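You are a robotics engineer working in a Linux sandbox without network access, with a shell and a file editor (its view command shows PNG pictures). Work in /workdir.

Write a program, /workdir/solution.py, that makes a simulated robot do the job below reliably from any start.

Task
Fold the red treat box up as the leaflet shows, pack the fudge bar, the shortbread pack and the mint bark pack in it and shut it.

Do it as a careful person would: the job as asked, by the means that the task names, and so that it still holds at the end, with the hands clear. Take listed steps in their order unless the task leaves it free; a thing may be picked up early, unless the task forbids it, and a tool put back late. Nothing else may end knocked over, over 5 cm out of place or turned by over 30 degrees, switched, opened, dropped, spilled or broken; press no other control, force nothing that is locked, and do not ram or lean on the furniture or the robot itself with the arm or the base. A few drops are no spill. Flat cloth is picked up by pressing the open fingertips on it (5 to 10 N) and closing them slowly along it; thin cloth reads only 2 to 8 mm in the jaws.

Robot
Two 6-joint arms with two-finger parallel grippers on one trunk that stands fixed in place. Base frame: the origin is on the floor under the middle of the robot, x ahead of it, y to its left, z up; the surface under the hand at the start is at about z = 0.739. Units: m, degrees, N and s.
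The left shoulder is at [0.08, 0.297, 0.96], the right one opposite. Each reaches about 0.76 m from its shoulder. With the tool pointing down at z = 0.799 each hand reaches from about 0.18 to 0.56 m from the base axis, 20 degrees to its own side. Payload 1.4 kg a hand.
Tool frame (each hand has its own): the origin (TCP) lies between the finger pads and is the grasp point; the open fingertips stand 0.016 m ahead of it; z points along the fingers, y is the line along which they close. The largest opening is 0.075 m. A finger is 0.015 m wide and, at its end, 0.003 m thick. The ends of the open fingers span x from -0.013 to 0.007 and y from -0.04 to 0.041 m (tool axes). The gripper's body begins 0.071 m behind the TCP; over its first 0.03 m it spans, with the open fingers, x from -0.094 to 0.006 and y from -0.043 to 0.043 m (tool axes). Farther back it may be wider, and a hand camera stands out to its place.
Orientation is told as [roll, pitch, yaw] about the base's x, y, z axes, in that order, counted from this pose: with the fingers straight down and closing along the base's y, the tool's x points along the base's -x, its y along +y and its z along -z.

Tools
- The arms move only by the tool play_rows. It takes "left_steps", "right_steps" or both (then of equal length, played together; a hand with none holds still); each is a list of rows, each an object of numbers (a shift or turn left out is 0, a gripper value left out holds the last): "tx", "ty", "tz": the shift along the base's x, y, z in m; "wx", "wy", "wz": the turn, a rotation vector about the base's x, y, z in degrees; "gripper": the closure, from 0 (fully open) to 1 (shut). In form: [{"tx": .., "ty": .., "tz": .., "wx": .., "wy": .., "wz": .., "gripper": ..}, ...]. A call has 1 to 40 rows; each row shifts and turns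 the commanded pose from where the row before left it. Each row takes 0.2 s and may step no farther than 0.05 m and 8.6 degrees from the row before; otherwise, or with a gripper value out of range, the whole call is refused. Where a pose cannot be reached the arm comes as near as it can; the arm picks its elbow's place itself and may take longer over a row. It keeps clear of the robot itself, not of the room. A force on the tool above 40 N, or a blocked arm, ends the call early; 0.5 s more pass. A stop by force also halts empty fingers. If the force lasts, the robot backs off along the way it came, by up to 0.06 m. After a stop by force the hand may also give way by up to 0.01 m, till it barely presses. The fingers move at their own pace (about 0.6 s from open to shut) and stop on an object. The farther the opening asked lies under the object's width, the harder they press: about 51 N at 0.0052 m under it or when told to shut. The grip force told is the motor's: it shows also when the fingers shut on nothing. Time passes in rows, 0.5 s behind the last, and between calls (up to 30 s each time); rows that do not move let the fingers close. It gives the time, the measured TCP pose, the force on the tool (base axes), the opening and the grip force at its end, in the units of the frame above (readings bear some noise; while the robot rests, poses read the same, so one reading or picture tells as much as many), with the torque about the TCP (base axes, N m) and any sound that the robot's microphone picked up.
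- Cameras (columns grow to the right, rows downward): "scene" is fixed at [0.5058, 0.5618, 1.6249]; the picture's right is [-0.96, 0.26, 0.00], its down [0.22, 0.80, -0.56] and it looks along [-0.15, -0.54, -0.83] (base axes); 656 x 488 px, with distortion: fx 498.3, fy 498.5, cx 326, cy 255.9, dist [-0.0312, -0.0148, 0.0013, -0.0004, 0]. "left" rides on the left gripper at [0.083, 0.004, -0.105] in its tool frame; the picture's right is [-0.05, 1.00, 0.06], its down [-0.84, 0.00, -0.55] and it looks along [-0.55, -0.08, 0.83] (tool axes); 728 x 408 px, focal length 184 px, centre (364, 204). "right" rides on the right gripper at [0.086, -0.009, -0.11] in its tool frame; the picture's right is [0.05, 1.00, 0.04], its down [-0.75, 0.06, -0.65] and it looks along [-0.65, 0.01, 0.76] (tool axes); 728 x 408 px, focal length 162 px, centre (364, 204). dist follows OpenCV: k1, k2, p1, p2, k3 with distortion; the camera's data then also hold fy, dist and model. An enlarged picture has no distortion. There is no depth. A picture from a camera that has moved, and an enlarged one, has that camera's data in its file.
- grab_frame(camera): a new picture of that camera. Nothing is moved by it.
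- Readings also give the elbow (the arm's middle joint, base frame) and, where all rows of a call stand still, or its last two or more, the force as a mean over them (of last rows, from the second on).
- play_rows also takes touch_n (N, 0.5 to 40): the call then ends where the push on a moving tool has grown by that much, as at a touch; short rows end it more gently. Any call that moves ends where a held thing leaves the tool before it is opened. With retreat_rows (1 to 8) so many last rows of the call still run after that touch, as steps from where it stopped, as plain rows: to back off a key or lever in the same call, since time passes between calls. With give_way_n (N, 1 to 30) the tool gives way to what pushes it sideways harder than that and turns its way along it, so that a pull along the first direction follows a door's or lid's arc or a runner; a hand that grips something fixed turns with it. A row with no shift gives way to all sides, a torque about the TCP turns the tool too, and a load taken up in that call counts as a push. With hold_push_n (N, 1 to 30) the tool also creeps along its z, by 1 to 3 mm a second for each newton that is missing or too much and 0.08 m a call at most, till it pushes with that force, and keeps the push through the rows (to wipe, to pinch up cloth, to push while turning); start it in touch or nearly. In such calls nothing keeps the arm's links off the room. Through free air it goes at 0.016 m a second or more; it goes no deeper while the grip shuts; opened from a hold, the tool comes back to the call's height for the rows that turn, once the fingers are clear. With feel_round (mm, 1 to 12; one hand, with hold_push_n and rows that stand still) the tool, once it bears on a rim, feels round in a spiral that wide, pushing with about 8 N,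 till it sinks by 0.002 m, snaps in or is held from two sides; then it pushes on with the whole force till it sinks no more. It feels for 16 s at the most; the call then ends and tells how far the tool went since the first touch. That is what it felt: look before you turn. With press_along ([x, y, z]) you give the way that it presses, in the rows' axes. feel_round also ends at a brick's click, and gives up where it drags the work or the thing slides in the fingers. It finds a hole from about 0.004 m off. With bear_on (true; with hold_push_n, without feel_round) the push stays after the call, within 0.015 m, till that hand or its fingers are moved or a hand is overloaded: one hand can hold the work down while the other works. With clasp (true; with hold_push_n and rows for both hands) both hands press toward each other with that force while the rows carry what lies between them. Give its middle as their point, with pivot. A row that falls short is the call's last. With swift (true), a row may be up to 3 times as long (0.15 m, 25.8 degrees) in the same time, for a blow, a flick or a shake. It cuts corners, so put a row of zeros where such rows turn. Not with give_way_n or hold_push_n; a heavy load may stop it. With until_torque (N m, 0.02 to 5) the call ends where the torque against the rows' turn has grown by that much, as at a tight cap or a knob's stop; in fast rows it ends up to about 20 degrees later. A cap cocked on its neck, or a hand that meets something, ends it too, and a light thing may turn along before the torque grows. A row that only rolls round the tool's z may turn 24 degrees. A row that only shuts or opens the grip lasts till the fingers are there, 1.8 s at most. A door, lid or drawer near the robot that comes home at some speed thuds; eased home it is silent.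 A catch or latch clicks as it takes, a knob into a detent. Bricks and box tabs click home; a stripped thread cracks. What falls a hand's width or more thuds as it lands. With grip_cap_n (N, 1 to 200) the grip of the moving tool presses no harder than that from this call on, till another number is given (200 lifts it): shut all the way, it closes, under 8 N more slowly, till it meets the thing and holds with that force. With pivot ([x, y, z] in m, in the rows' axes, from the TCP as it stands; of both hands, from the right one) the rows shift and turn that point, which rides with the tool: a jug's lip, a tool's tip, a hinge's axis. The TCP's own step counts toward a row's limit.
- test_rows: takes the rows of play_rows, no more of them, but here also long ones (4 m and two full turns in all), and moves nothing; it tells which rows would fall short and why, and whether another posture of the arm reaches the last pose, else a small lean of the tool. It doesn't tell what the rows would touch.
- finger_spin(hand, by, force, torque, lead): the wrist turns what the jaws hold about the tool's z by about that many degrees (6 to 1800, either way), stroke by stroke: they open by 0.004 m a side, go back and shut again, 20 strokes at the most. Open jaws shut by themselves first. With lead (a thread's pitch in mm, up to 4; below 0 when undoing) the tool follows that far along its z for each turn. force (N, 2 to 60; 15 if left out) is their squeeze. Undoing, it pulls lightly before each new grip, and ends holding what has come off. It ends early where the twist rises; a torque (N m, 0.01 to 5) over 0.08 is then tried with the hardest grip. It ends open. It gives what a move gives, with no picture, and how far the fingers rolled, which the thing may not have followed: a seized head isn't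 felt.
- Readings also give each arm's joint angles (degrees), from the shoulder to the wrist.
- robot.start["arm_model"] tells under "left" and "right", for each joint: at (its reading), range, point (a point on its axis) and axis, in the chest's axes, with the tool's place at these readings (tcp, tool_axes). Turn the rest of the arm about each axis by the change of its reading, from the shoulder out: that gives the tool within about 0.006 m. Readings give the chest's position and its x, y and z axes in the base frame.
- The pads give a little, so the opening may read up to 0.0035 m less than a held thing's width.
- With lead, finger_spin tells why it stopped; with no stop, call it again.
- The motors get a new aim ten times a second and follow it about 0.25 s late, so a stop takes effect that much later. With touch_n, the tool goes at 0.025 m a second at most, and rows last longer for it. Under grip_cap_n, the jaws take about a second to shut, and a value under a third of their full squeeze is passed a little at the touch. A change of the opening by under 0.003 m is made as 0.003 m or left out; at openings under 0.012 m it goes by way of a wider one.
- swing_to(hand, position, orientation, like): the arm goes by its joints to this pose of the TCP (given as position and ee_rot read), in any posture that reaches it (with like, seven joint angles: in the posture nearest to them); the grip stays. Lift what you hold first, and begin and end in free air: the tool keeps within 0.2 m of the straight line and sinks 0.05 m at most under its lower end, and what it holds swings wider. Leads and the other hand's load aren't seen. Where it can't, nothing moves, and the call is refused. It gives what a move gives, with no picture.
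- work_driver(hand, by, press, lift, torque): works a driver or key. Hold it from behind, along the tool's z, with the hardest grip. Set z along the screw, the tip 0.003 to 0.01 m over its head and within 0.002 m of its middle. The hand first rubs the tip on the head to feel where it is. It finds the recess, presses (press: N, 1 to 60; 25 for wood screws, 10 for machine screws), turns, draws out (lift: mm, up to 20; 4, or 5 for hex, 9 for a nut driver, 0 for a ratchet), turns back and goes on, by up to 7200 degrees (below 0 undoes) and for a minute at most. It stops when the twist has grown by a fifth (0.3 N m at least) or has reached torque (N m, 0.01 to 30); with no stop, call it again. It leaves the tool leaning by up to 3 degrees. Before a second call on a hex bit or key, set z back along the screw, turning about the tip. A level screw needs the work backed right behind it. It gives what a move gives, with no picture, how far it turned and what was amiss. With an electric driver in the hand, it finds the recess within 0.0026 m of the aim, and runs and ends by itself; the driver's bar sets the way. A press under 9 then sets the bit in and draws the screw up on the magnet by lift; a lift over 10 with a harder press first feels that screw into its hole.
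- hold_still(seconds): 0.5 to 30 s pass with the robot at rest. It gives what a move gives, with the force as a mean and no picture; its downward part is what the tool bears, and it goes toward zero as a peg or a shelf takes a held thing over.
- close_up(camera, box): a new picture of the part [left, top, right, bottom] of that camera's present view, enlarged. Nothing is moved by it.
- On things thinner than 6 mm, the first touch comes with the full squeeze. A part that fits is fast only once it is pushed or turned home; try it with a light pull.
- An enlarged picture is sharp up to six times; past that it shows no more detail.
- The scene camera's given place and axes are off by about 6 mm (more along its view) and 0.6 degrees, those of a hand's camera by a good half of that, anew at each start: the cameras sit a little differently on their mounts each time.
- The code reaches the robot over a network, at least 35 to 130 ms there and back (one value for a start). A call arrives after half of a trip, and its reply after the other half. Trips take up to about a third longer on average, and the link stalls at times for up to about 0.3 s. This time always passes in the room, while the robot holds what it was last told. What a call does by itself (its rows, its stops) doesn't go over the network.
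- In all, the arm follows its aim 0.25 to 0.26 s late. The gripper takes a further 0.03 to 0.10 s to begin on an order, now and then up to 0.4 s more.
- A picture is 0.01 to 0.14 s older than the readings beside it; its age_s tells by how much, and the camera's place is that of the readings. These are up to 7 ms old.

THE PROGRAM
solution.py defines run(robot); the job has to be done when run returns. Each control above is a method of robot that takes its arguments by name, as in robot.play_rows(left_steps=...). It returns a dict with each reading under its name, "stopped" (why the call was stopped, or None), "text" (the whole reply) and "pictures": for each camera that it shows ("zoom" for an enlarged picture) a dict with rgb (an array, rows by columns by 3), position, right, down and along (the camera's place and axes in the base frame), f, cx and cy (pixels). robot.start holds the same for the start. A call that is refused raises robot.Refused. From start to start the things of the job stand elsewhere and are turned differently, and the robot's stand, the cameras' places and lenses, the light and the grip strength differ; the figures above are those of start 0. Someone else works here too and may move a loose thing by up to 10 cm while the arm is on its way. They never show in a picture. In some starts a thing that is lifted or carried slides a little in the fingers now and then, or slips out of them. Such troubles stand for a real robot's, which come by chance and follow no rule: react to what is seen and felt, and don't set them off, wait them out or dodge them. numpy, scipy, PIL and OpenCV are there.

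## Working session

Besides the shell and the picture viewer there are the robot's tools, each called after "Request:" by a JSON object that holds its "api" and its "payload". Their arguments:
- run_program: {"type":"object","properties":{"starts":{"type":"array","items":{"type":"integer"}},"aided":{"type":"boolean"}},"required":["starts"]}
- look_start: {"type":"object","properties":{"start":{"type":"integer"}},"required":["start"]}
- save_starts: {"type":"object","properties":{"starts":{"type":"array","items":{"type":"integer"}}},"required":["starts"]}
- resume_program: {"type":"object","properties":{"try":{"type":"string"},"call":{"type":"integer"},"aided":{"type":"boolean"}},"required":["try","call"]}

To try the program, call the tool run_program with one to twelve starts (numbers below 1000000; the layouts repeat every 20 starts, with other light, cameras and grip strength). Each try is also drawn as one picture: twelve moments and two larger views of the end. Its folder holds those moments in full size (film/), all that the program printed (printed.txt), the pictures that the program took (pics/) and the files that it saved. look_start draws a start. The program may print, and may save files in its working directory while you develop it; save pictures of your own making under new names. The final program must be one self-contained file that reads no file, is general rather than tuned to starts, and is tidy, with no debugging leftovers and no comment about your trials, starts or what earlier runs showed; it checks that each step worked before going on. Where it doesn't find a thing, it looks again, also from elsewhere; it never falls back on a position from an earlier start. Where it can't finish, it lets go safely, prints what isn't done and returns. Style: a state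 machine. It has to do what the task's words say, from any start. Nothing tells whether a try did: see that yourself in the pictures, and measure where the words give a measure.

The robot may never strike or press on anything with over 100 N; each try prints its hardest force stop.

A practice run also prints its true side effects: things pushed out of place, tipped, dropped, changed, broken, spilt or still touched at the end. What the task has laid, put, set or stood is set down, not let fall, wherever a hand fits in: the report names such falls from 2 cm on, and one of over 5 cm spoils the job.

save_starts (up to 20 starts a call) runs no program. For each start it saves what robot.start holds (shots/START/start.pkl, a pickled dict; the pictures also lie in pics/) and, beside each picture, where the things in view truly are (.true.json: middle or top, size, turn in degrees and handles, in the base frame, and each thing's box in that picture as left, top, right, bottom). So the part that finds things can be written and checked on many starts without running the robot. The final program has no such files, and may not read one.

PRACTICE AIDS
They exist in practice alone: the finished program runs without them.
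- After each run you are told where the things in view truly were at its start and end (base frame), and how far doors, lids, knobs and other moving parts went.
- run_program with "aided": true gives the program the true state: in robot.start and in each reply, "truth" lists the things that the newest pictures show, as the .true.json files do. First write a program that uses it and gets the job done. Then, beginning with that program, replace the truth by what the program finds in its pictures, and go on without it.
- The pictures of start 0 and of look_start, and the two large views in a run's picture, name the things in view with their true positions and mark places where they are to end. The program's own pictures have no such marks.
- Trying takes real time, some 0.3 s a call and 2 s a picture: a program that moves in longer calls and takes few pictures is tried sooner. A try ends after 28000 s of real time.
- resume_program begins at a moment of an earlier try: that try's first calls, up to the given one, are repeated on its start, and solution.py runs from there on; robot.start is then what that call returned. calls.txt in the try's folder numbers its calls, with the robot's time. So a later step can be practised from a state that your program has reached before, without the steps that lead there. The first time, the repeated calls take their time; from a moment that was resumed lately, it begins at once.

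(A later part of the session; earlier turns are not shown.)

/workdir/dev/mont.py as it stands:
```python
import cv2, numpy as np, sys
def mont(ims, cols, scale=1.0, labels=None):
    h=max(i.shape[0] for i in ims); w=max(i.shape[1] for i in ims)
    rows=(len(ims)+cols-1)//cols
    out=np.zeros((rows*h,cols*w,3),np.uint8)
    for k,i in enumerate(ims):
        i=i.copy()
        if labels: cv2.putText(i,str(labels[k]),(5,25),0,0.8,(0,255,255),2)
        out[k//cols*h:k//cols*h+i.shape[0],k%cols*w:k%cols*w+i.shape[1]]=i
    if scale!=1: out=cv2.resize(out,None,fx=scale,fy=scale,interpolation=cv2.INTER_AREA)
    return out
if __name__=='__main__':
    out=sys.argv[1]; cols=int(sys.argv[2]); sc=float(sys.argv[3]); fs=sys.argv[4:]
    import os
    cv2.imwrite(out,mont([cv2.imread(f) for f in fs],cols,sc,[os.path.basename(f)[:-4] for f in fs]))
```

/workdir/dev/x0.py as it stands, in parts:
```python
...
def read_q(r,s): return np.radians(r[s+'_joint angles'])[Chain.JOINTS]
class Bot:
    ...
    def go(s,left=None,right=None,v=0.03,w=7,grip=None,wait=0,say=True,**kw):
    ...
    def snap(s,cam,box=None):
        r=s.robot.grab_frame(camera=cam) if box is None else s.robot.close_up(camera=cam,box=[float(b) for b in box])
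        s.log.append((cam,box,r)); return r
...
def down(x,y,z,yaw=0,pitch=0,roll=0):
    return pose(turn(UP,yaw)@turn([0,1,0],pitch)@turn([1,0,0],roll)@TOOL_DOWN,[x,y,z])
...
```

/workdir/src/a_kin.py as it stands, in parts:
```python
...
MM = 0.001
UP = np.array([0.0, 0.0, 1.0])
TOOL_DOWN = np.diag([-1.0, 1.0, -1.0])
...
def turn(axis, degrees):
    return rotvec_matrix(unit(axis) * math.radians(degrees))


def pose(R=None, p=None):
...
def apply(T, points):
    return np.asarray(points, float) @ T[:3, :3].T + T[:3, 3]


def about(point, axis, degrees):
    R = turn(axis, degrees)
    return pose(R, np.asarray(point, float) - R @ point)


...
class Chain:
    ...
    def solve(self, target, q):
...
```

Request:
{"api": "run_program", "payload": {"starts": [1]}}

```text
start 1: the program ran to its end; ended at 49 s after 42 calls; force stops 0; side effects: none; picture: runs/005_start1/film.png
truly, at the start (base frame, m): red treat box middle [0.365, 0.037, 0.74], turned -179.0 degrees; fudge bar middle [0.206, 0.441, 0.749], turned -117.0 degrees; red treat box inside top [0.365, 0.035, 0.742], turned -179.0 degrees; shortbread pack middle [0.525, 0.138, 0.748], turned -92.0 degrees; mint bark pack middle [0.586, -0.322, 0.748], turned 9.0 degrees; red treat box wall top middle [0.363, 0.181, 0.74], turned to -0.0 degrees (shut 90.0, open 0.0); red treat box front wall middle [0.363, 0.153, 0.74], turned to -0.0 degrees (shut 90.0, open 0.0); red treat box inner wall middle [0.362, 0.208, 0.74], turned to 0.0 degrees (shut 90.0, open 0.0); red treat box right front ear middle [0.252, 0.153, 0.74], turned to -0.0 degrees (shut 90.0, open 0.0); red treat box left front ear middle [0.474, 0.156, 0.74], turned to -0.0 degrees (shut 90.0, open 0.0); red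 treat box right back ear middle [0.255, -0.081, 0.74], turned to 0.0 degrees (shut 90.0, open 0.0); red treat box right side middle [0.253, 0.035, 0.74], turned to 0.0 degrees (shut 90.0, open 0.0); red treat box back wall middle [0.366, -0.08, 0.74], turned to -0.0 degrees (shut 90.0, open 0.0); red treat box left side middle [0.476, 0.038, 0.74], turned to 0.0 degrees (shut 90.0, open 0.0); red treat box right lid wing middle [0.267, -0.195, 0.74], turned to 0.0 degrees (shut 90.0, open 0.0); red treat box lid middle [0.368, -0.191, 0.74], turned to 0.0 degrees (shut 90.0, open 0.0)
truly, at the end (base frame, m): red treat box middle [0.365, 0.037, 0.74], turned -179.0 degrees; fudge bar middle [0.206, 0.441, 0.749], turned -117.0 degrees; red treat box inside top [0.365, 0.035, 0.742], turned -179.0 degrees; shortbread pack middle [0.525, 0.138, 0.748], turned -92.0 degrees; mint bark pack middle [0.586, -0.322, 0.748], turned 9.0 degrees; red treat box back wall middle [0.366, -0.08, 0.74], turned to -0.0 degrees (shut 90.0, open 0.0); red treat box left back ear middle [0.477, -0.077, 0.74], turned to 0.0 degrees (shut 90.0, open 0.0); red treat box lid middle [0.368, -0.191, 0.74], turned to 0.0 degrees (shut 90.0, open 0.0); red treat box left lid wing middle [0.469, -0.192, 0.74], turned to 0.0 degrees (shut 90.0, open 0.0); red treat box right back ear middle [0.255, -0.081, 0.74], turned to 0.0 degrees (shut 90.0, open 0.0); red treat box left side middle [0.476, 0.038, 0.74], turned to 0.0 degrees (shut 90.0, open 0.0); red treat box right lid wing middle [0.267, -0.195, 0.74], turned to 0.0 degrees (shut 90.0, open 0.0); red treat box right side middle [0.253, 0.035, 0.74], turned to 0.0 degrees (shut 90.0, open 0.0); red treat box lid flap middle [0.369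, -0.297, 0.74], turned to 0.0 degrees (shut 90.0, open 0.0); red treat box inner wall middle [0.362, 0.208, 0.74], turned to 0.0 degrees (shut 90.0, open 0.0); red treat box front wall middle [0.363, 0.153, 0.74], turned to -0.0 degrees (shut 90.0, open 0.0)
truly, parts that move: red treat box wall top turns from 90 (shut) to 0 (open) degrees: -0 at the start, -0 to -0 on the way, -0 at the end; red treat box front wall turns from 90 (shut) to 0 (open) degrees: -0 at the start, -0 to -0 on the way, -0 at the end; red treat box inner wall turns from 90 (shut) to 0 (open) degrees: 0 at the start, 0 to 0 on the way, 0 at the end; red treat box right front ear turns from 90 (shut) to 0 (open) degrees: -0 at the start, -0 to -0 on the way, -0 at the end; red treat box left front ear turns from 90 (shut) to 0 (open) degrees: -0 at the start, -0 to -0 on the way, -0 at the end; red treat box right back ear turns from 90 (shut) to 0 (open) degrees: 0 at the start, 0 to 0 on the way, 0 at the end; red treat box right side turns from 90 (shut) to 0 (open) degrees: 0 at the start, 0 to 0 on the way, 0 at the end; red treat box back wall turns from 90 (shut) to 0 (open) degrees: -0 at the start, -0 to -0 on the way, -0 at the end
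 0.3 -0.6] F [3.1, 1.1, 1.1] fk [-0.2  0.1 -0.2]
r p [ 405.5 -100.6  802.3] err [ 2.5 -0.6  2.3] [-0.3 -0.   0.6] dq [-0.   0.4 -1.3  1.1  0.3 -0.7] F [4.2, 1.2, 1.2] fk [-0.1  0.1 -0.3]
r p [ 401.3 -102.   799.5] err [ 1.3 -2.  -0.5] [-0.7  0.7  0.6] dq [-0.1  1.  -1.4  1.3  0.3 -0.7] F [5.6, 1.5, 0.0] fk [-0.3  0.2 -0.6]
r p [ 400.3 -101.   798.6] err [ 0.3 -4.  -1.4] [-0.6  0.7  0.5] dq [-0.4  0.7 -0.8  1.   0.3 -0.8] F [2.9, 1.6, 0.4] fk [ 0.2 -0.1 -0.1]
r p [399.  -98.1 798.6] err [-1.  -4.1 -1.4] [-0.7  0.7  0.5] dq [-0.3  0.4 -0.3  0.7  0.3 -0.8] F [0.2, -1.2, 0.0] fk [ 0.1 -0.4 -0.1]
r p [397.8 -96.2 798.6] err [-2.2 -5.2 -1.4] [-0.7  0.7  0.4] dq [-0.3  0.1  0.3  0.6  0.3 -0.8] F [-3.6, -3.8, -0.8] fk [-0.2 -0.4 -0. ]
r p [398.9 -93.1 800.2] err [-1.1 -5.1  0.2] [-0.5  0.3  0.4] dq [-0.4 -0.2  0.3  0.3  0.3 -0.8] F [-5.4, -4.3, -0.1] fk [ 0.3 -0.   0. ]
r p [399.8 -92.7 800.6] err [-0.2 -1.7  0.6] [-0.4  0.2  0.4] dq [-0.   0.1 -0.3  0.5  0.3 -0.4] F [-1.8, -1.1, -0.4] fk [ 0.3  0.1 -0.1]
r p [400.8 -94.  800.6] err [0.8 0.  0.6] [-0.4  0.2  0.2] dq [ 0.1  0.4 -0.9  0.7  0.3 -0.1] F [2.1, 1.8, 0.5] fk [ 0.   0.2 -0.1]
r p [400.9 -94.3 800.5] err [0.9 2.7 0.5] [-0.4  0.2  0.1] dq [ 0.3  0.7 -1.3  1.   0.3  0.2] F [4.5, 3.5, 0.1] fk [-0.2 -0.4 -0.3]
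r p [399.3 -98.5 798.5] err [-0.7  1.5 -1.5] [-0.7  0.6 -0.3] dq [ 0.3  0.9 -1.2  1.2  0.3  0.6] F [6.1, 2.8, 0.4] fk [-0.2 -0.2  0.3]
r p [399.3 -98.5 798.7] err [-0.7  1.5 -4.3] [-0.7  0.7 -0.3] dq [ 0.3  1.2 -1.1  0.7  0.3  0.5] F [4.3, 2.0, -1.6] fk [0.4 0.  0.5]
r p [399.1 -98.6 798.8] err [-0.9  1.4 -7.2] [-0.7  0.7 -0.3] dq [ 0.3  1.5 -0.9  0.3  0.3  0.5] F [4.7, 3.8, -0.9] fk [ 0.2 -0.1  0.4]
r p [398.8 -98.9 799. ] err [ -1.2   1.1 -10. ] [-0.7  0.8 -0.3] dq [ 0.3  1.8 -0.6 -0.1  0.3  0.5] F [3.3, 1.9, -2.7] fk [0.1 0.  0.3]
r p [397.6 -99.7 799.8] err [ -2.4   0.3 -12.2] [-0.9  1.1 -0.3] dq [ 0.3  2.  -0.4 -0.3  0.3  0.5] F [2.7, 2.5, -3.3] fk [-0.1  0.1 -0.2]
r p [397.7 -99.7 800.4] err [-2.3  0.3 -8.6] [-0.9  1.  -0.3] dq [ 0.3  1.7 -0.6  0.3  0.3  0.5] F [4.0, 2.7, -1.2] fk [ 0.   0.2 -0.1]
r p [397.9 -99.6 800.2] err [-2.1  0.4 -5.8] [-0.8  1.  -0.3] dq [ 0.3  1.4 -0.9  0.7  0.3  0.5] F [3.6, 3.0, -0.8] fk [ 0.2  0.3 -0. ]
r p [398.1 -99.3 800. ] err [-1.9  0.7 -3. ] [-0.8  0.9 -0.3] dq [ 0.3  1.1 -1.   1.1  0.3  0.5] F [5.1, 3.9, -0.2] fk [-0.2 -0.1 -0.2]
r p [398.9 -99.  799. ] err [-1.1  1.  -1. ] [-0.7  0.7 -0.3] dq [ 0.3  0.8 -1.1  1.2  0.3  0.5] F [4.7, 3.9, -0.3] fk [-0.   0.1  0.2]
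```

```bash
cd /workdir; R=$(ls -d runs/* | tail -1); ls $R $R/pics | tr '\n' ' '; cat $R/printed.txt | cut -c1-220; python3 dev/mont.py dev/a.png 3 1 $R/pics/*_zoom.png $(ls $R/pics/*_right.png | tail -2)
```

```text
runs/005_start1: calls.txt film film.png log.pkl pics printed.txt solution.py  runs/005_start1/pics: 000_left.json 000_left.png 000_right.json 000_right.png 000_scene.json 000_scene.png 006_zoom.json 006_zoom.png 009_zoom.json 009_zoom.png 011_zoom.json 011_zoom.png 014_zoom.json 014_zoom.png 016_zoom.json 016_zoom.png 019_zoom.json 019_zoom.png 020_right.json 020_right.png 023_right.json 023_right.png l p [300.9 348.3 948.7] err [ 0.9 -1.7 -1.3] [0.1 1.1 1.7] dq [ 0.3  1.2 -0.8  0.7  0.2  1.9] F [5.7, 1.0, 2.0] fk [-0.2 -0.3 -0.1]
r p [348.6 -99.5 908.7] err [-1.4  0.5  8.7] [-0.4 -0.7 -0.6] dq [ 0.4 -1.1 -0.5  1.2  0.7  1.1] F [0.6, 0.7, 3.0] fk [-0.2 -0.2 -0.1]
r p [350.1 -98.9 907.1] err [0.1 1.1 7.1] [-0.1 -0.9 -0.3] dq [ 0.3 -0.9 -0.5  0.7  0.5  0.7] F [-2.0, -0.4, 1.9] fk [-0.1 -0.1  0.2]
r p [350.1 -98.9 907.1] err [0.1 1.1 7.1] [-0.1 -0.9 -0.3] dq [ 0.3 -0.9 -0.5  0.7  0.5  0.7] F [-1.5, -0.3, 2.6] fk [-0.1 -0.1  0.2]
r p [402.2 -96.9 809.5] err [2.2 3.1 9.5] [-0.1 -1.   1.2] dq [ 0.5 -1.1 -0.8  0.9  0.5 -0.7] F [0.0, 0.8, 2.5] fk [0.2 0.3 0.3]
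r p [ 401.8 -102.   804. ] err [ 1.8 -2.   4. ] [ 0.  -1.1 -1.2] dq [-0.2 -1.3  1.  -0.8  0.5  1. ] F [-7.9, -4.3, 0.3] fk [0.2 0.1 0.1]
r p [ 402.  -102.1  804.5] err [ 2.  -2.1  4.5] [ 0.1 -1.1 -1.3] dq [-0.3 -1.3  1.  -0.8  0.4  1. ] F [-6.2, -5.2, 0.4] fk [0.3 0.3 0.2]
r p [ 405.2 -100.   805.4] err [5.2 0.  5.4] [ 0.1 -0.9 -1.1] dq [-0.3 -0.4 -0.8  0.3  0.4  0.7] F [0.3, -0.3, 0.2] fk [-0.2  0.4  0.1]
r p [ 399.  -104.8  792.9] err [-1.  -4.8 -7.1] [-1.2  1.1 -1.2] dq [-0.4  1.7 -0.8  0.9  0.3  0.8] F [8.4, 4.6, -2.0] fk [-0.2 -0.2 -0.3]
r p [ 398.4 -103.   792.6] err [-1.6 -3.  -7.4] [-1.2  1.  -1. ] dq [-0.1  1.6 -0.7  0.8  0.3  1. ] F [7.1, 4.0, -2.7] fk [-0.3 -0.4  0.2]
2.66 times; it has an f, cx and cy of its own dict_keys(['stopped', 'text', '2.66 times; it has an f, cx and cy of its own', 'pictures'])
taken dict_keys(['stopped', 'text', 'taken', 'pictures'])
r p [405.1 -98.2 804.8] err [5.1 1.8 4.8] [ 0.1 -0.9  2.9] dq [ 0.3  0.  -1.4  0.5  0.3 -2.7] F [2.0, 1.0, 1.3] fk [-0.   0.1  0.2]
r p [405.1 -97.3 804.8] err [2.1 2.7 4.8] [ 0.1 -0.9  1.1] dq [ 0.4 -0.6 -0.4  0.1  0.3 -0.7] F [-2.9, -1.5, 1.0] fk [ 0.3 -0.   0.2]
r p [405.5 -98.8 804.6] err [-0.5  1.2  4.6] [ 0.1 -0.7  0.9] dq [ 0.4 -1.   0.6 -0.2  0.3 -0.6] F [-8.2, -3.6, 0.8] fk [-0.4 -0.3 -0.2]
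r p [409.5 -98.2 805.8] err [0.5 1.8 5.8] [ 0.1 -0.9  0.7] dq [ 0.3 -1.2  0.4 -0.2  0.3 -0.4] F [-8.8, -4.2, 0.5] fk [-0.2 -0.2  0.4]
r p [412.  -98.9 806.1] err [-0.   1.1  6.1] [ 0.1 -0.9  0.5] dq [ 0.3 -1.3  0.7 -0.2  0.3 -0.2] F [-8.5, -3.6, 0.4] fk [-0.4  0.  -0.3]
r p [411.8 -98.7 805.9] err [2.8 1.3 5.9] [ 0.1 -0.8  0.5] dq [ 0.1 -0.7 -0.4  0.2  0.3 -0.4] F [-3.5, -2.1, 2.1] fk [-0.2 -0.2 -0.1]
r p [410.4 -98.9 805.3] err [4.4 1.1 5.3] [ 0.  -0.7  0.5] dq [ 0.1 -0.1 -1.2  0.7  0.3 -0.6] F [3.1, 1.1, 1.1] fk [-0.2  0.1 -0.2]
r p [ 405.5 -100.6  802.3] err [ 2.5 -0.6  2.3] [-0.3 -0.   0.6] dq [-0.   0.4 -1.3  1.1  0.3 -0.7] F [4.2, 1.2, 1.2] fk [-0.1  0.1 -0.3]
r p [ 401.3 -102.   799.5] err [ 1.3 -2.  -0.5] [-0.7  0.7  0.6] dq [-0.1  1.  -1.4  1.3  0.3 -0.7] F [5.6, 1.5, 0.0] fk [-0.3  0.2 -0.6]
r p [ 400.3 -101.   798.6] err [ 0.3 -4.  -1.4] [-0.6  0.7  0.5] dq [-0.4  0.7 -0.8  1.   0.3 -0.8] F [2.9, 1.6, 0.4] fk [ 0.2 -0.1 -0.1]
r p [399.  -98.1 798.6] err [-1.  -4.1 -1.4] [-0.7  0.7  0.5] dq [-0.3  0.4 -0.3  0.7  0.3 -0.8] F [0.2, -1.2, 0.0] fk [ 0.1 -0.4 -0.1]
r p [397.8 -96.2 798.6] err [-2.2 -5.2 -1.4] [-0.7  0.7  0.4] dq [-0.3  0.1  0.3  0.6  0.3 -0.8] F [-3.6, -3.8, -0.8] fk [-0.2 -0.4 -0. ]
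r p [398.9 -93.1 800.2] err [-1.1 -5.1  0.2] [-0.5  0.3  0.4] dq [-0.4 -0.2  0.3  0.3  0.3 -0.8] F [-5.4, -4.3, -0.1] fk [ 0.3 -0.   0. ]
r p [399.8 -92.7 800.6] err [-0.2 -1.7  0.6] [-0.4  0.2  0.4] dq [-0.   0.1 -0.3  0.5  0.3 -0.4] F [-1.8, -1.1, -0.4] fk [ 0.3  0.1 -0.1]
r p [400.8 -94.  800.6] err [0.8 0.  0.6] [-0.4  0.2  0.2] dq [ 0.1  0.4 -0.9  0.7  0.3 -0.1] F [2.1, 1.8, 0.5] fk [ 0.   0.2 -0.1]
r p [400.9 -94.3 800.5] err [0.9 2.7 0.5] [-0.4  0.2  0.1] dq [ 0.3  0.7 -1.3  1.   0.3  0.2] F [4.5, 3.5, 0.1] fk [-0.2 -0.4 -0.3]
r p [399.3 -98.5 798.5] err [-0.7  1.5 -1.5] [-0.7  0.6 -0.3] dq [ 0.3  0.9 -1.2  1.2  0.3  0.6] F [6.1, 2.8, 0.4] fk [-0.2 -0.2  0.3]
r p [399.3 -98.5 798.7] err [-0.7  1.5 -4.3] [-0.7  0.7 -0.3] dq [ 0.3  1.2 -1.1  0.7  0.3  0.5] F [4.3, 2.0, -1.6] fk [0.4 0.  0.5]
r p [399.1 -98.6 798.8] err [-0.9  1.4 -7.2] [-0.7  0.7 -0.3] dq [ 0.3  1.5 -0.9  0.3  0.3  0.5] F [4.7, 3.8, -0.9] fk [ 0.2 -0.1  0.4]
r p [398.8 -98.9 799. ] err [ -1.2   1.1 -10. ] [-0.7  0.8 -0.3] dq [ 0.3  1.8 -0.6 -0.1  0.3  0.5] F [3.3, 1.9, -2.7] fk [0.1 0.  0.3]
r p [397.6 -99.7 799.8] err [ -2.4   0.3 -12.2] [-0.9  1.1 -0.3] dq [ 0.3  2.  -0.4 -0.3  0.3  0.5] F [2.7, 2.5, -3.3] fk [-0.1  0.1 -0.2]
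r p [397.7 -99.7 800.4] err [-2.3  0.3 -8.6] [-0.9  1.  -0.3] dq [ 0.3  1.7 -0.6  0.3  0.3  0.5] F [4.0, 2.7, -1.2] fk [ 0.   0.2 -0.1]
r p [397.9 -99.6 800.2] err [-2.1  0.4 -5.8] [-0.8  1.  -0.3] dq [ 0.3  1.4 -0.9  0.7  0.3  0.5] F [3.6, 3.0, -0.8] fk [ 0.2  0.3 -0. ]
r p [398.1 -99.3 800. ] err [-1.9  0.7 -3. ] [-0.8  0.9 -0.3] dq [ 0.3  1.1 -1.   1.1  0.3  0.5] F [5.1, 3.9, -0.2] fk [-0.2 -0.1 -0.2]
r p [398.9 -99.  799. ] err [-1.1  1.  -1. ] [-0.7  0.7 -0.3] dq [ 0.3  0.8 -1.1  1.2  0.3  0.5] F [4.7, 3.9, -0.3] fk [-0.   0.1  0.2]
```

View /workdir/dev/a.png

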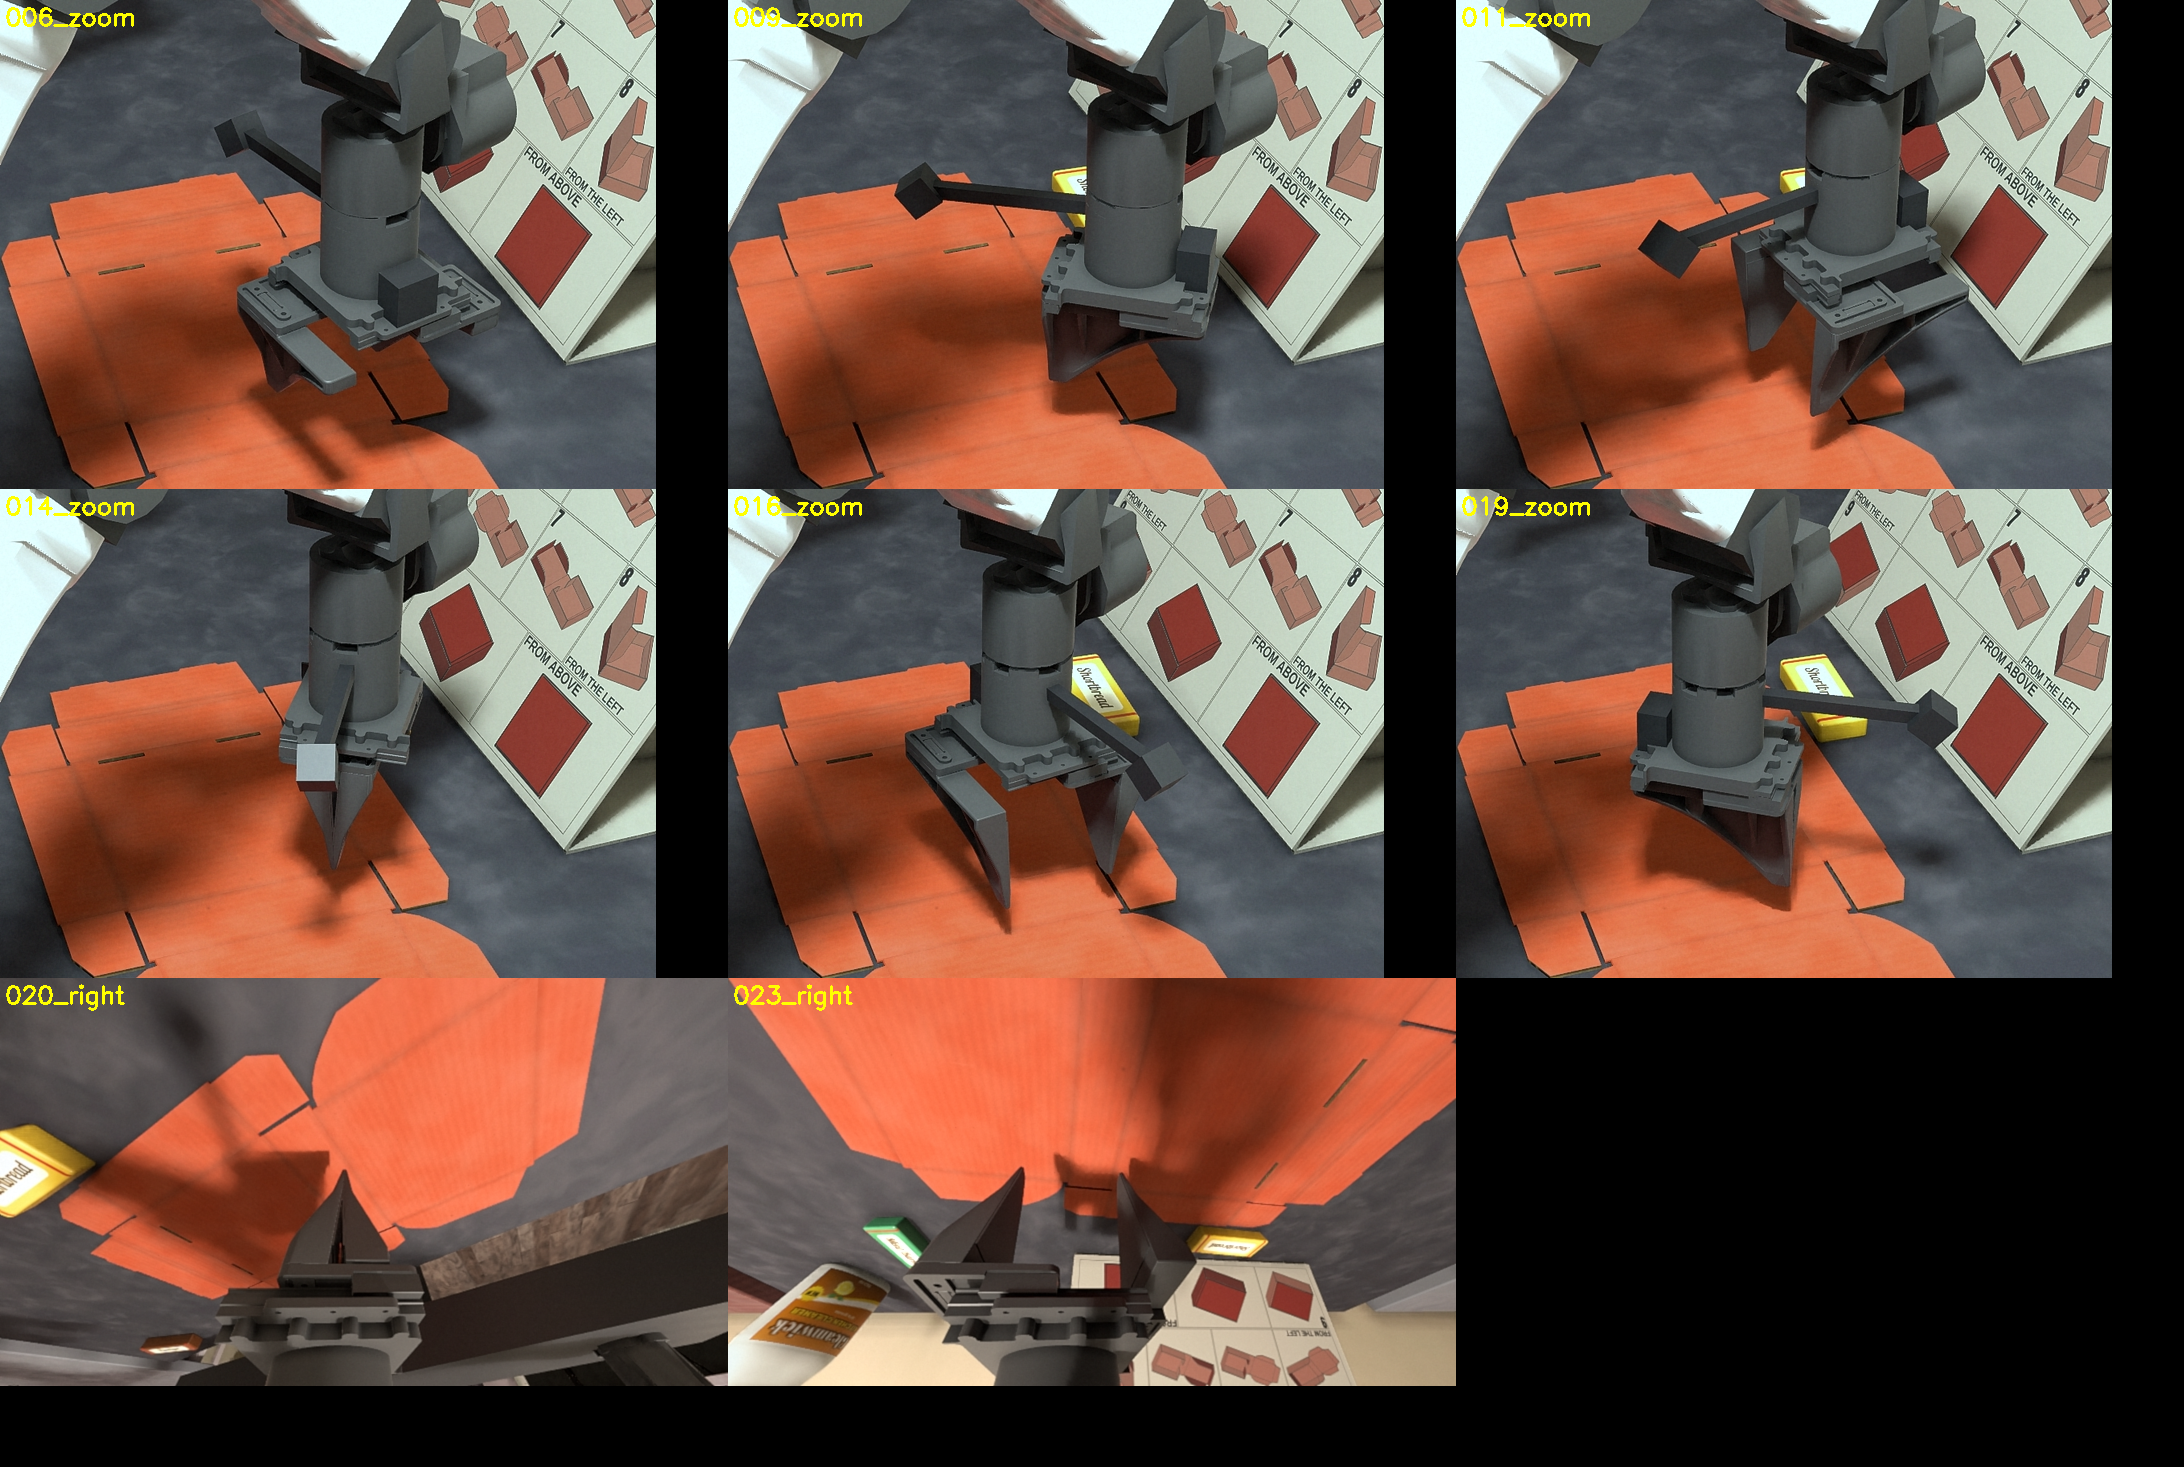

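```bash
cd /workdir; cat > dev/e2.py <<'E'

def run(robot):
    b=Bot(robot); rng=np.random.default_rng(1)
    T={t['name']:t for t in robot.start['truth']}
    c=np.array(T['red treat box']['centre']); c=c+turn(UP,T['red treat box']['yaw'])@[0,0.05,0]
    park={'left':down(0.25,0.42,1.0,30),'right':down(0.25,-0.42,1.0,-30)}
    b.go(park['left'],park['right'],say=False)
    data=[]
    for h,sg in (('left',1),('right',-1)):
        n=0
        b.go(**{h:down(c[0],c[1]+0.1*sg,0.95,-40*sg)},say=False,grip=1)
        while n<24:
            p=c+[rng.uniform(-0.14,0.1),rng.uniform(-0.15,0.15)+0.05*sg,rng.uniform(0.05,0.12)]
            az=np.degrees(np.arctan2(p[1]-0.3*sg,p[0]-0.06))
            R=turn(UP,az)@turn([0,1,0],rng.uniform(-45,20))@turn([1,0,0],rng.uniform(-35,35))@turn(UP,rng.uniform(-100,100))@TOOL_DOWN
            X=pose(R,p)
            q,e=b.chain[h].solve(X,read_q(b.r,h))
            if e>1e-4 or (q-b.chain[h].low).min()<0.08 or (b.chain[h].high-q).min()<0.08: continue
            if apply(X,[0.085,0,-0.105])[2]<c[2]+0.12: continue
            n+=1
            b.go(**{h:X},say=False,wait=1)
            r=b.snap(h)
            data.append((h,X,b.r,r['pictures'][h]))
        b.go(**{h:[down(c[0],c[1]+0.1*sg,0.98,-40*sg),park[h]]},say=False)
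    r=b.snap('scene')
    pickle.dump((robot.start,data,r),open('log.pkl','wb'))
E
cat src/a_kin.py dev/x0.py dev/e2.py > solution.py; df -h /workdir | tail -1
cat > src/b_box.py <<'E'


# The blank in its own frame, in mm: u across, v from the front wall to the lid, w up.
HALF_CARD = 1.5


def mirrored(outline):
    return [(-u, v) for u, v in reversed(outline)]


def symmetric(half):
    return half + mirrored(half)


def build_panels():
    """name: (parent, a point on the crease, the crease's axis, anticlockwise outline)"""
    east, west = (1, 0, 0), (-1, 0, 0)
    panels = {
        'base': (None, None, None, symmetric([(86.5, -91.6), (86.5, 91.6)])),
        'front': ('base', (0, -91.6), west, symmetric([(88, -140.5), (88, -96), (86.5, -91.6)])),
        'top': ('front', (0, -140.5), west, symmetric([(84.5, -147.5), (84.5, -140.5)])),
        'inner': ('top', (0, -147.5), west, symmetric(
            [(29.5, -194.2), (33, -197.2), (63.5, -197.2), (67, -194.2), (81, -194.2), (84.5, -147.5)])),
        'back': ('base', (0, 91.6), east, symmetric([(86.5, 91.6), (86.5, 140.7)])),
        'lid': ('back', (0, 140.7), east, symmetric([(82.2, 140.7), (82.2, 313.8)])),
        'flap': ('lid', (0, 313.8), east, symmetric([(77, 313.8), (65.5, 354)])),
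    }
    right = {
        'side': ('base', (86.5, 0), (0, -1, 0),
                 [(86.5, -88.3), (135.6, -88.3), (135.6, 88.3), (86.5, 88.3)]),
        'front ear': ('side', (0, -88.3), west,
                      [(90, -147.2), (123.8, -147.2), (133.7, -127.7), (133.7, -88.3), (90, -88.3)]),
        'back ear': ('side', (0, 88.3), east,
                     [(90, 88.3), (133.7, 88.3), (133.7, 124.8), (123.8, 144.3), (90, 144.3)]),
        'wing': ('lid', (82.2, 0), (0, -1, 0),
                 [(82.2, 147), (90, 149), (98, 153.7), (106.5, 163), (115, 176), (122.8, 191.5),
                  (122.8, 290.5), (82.2, 306.5)]),
    }
    for name, (parent, (u, v), axis, outline) in right.items():
        panels[name + '+'] = (parent + '+' * (parent == 'side'), (u, v), axis, outline)
        panels[name + '-'] = (parent + '-' * (parent == 'side'), (-u, v), (axis[0], -axis[1], 0),
                              mirrored(outline))
    return panels


PANELS = build_panels()


def panel_poses(angles):
    """Pose of each panel in the box frame (m) for the given crease angles (degrees)."""
    poses = {}
    for name, (parent, point, axis, _) in PANELS.items():
        poses[name] = np.eye(4) if parent is None else \
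            poses[parent] @ about(np.r_[point, 0] * MM, axis, angles.get(name, 0.0))
    return poses


def build_rim(spacing=4.0):
    """Points along the cut edges: panel names, places (m) and outward normals."""
    outlines = {name: np.array(panel[3], np.float32) for name, panel in PANELS.items()}
    names, points, normals = [], [], []
    for name, outline in outlines.items():
        for a, b in zip(outline, np.roll(outline, -1, axis=0)):
            length = np.linalg.norm(b - a)
            normal = np.array([b[1] - a[1], a[0] - b[0]]) / length
            count = int(length / spacing)
            for s in (np.arange(count) + 0.5) / max(count, 1):
                p = a + s * (b - a)
                beyond = [tuple(map(float, p + d * normal)) for d in (1.0, 5.0)]
                if all(cv2.pointPolygonTest(o, x, False) < 0 for o in outlines.values() for x in beyond):
                    names.append(name)
                    points.append(np.r_[p, 0] * MM)
                    normals.append(np.r_[normal, 0])
    return np.array(names), np.array(points), np.array(normals)


RIM_PANEL, RIM_POINT, RIM_NORMAL = build_rim()


class View:
    """A picture with its camera; the pose has x right, y down and z along the view."""

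    def __init__(self, picture, camera_pose=None):
        self.rgb = picture['rgb']
        axes = np.array([picture['right'], picture['down'], picture['along']]).T
        self.told = pose(Rotation.from_matrix(axes).as_matrix(), picture['position'])
        self.pose = self.told.copy() if camera_pose is None else camera_pose
        self.focal = np.array([picture['f'], picture.get('fy', picture['f'])])
        self.centre = np.array([picture['cx'], picture['cy']]) - 0.5
        self.dist = np.array(picture.get('dist', np.zeros(5)), float)
        self.size = np.array(self.rgb.shape[1::-1])

    def project(self, points, camera_pose=None):
        T = self.pose if camera_pose is None else camera_pose
        local = (np.asarray(points, float) - T[:3, 3]) @ T[:3, :3]
        xy = local[..., :2] / np.maximum(local[..., 2:], 1e-4)
        if self.dist.any():
            k1, k2, p1, p2, k3 = self.dist
            x, y = xy[..., 0], xy[..., 1]
            r2 = np.minimum(x * x + y * y, 1.2)
            radial = 1 + r2 * (k1 + r2 * (k2 + r2 * k3))
            xy = np.stack([x * radial + 2 * p1 * x * y + p2 * (r2 + 2 * x * x),
                           y * radial + p1 * (r2 + 2 * y * y) + 2 * p2 * x * y], axis=-1)
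        return xy * self.focal + self.centre

    def inside(self, pixels, margin=2):
        return ((pixels >= margin) & (pixels <= self.size - 1 - margin)).all(axis=-1)


def sample(image, pixels):
    pixels = np.clip(pixels, -1e4, 1e4).astype(np.float32)
    return cv2.remap(image, pixels[..., 0], pixels[..., 1], cv2.INTER_LINEAR, borderMode=cv2.BORDER_REPLICATE)
E
```

```text
/dev/vda        252G  1.5G   80G   2% /
```

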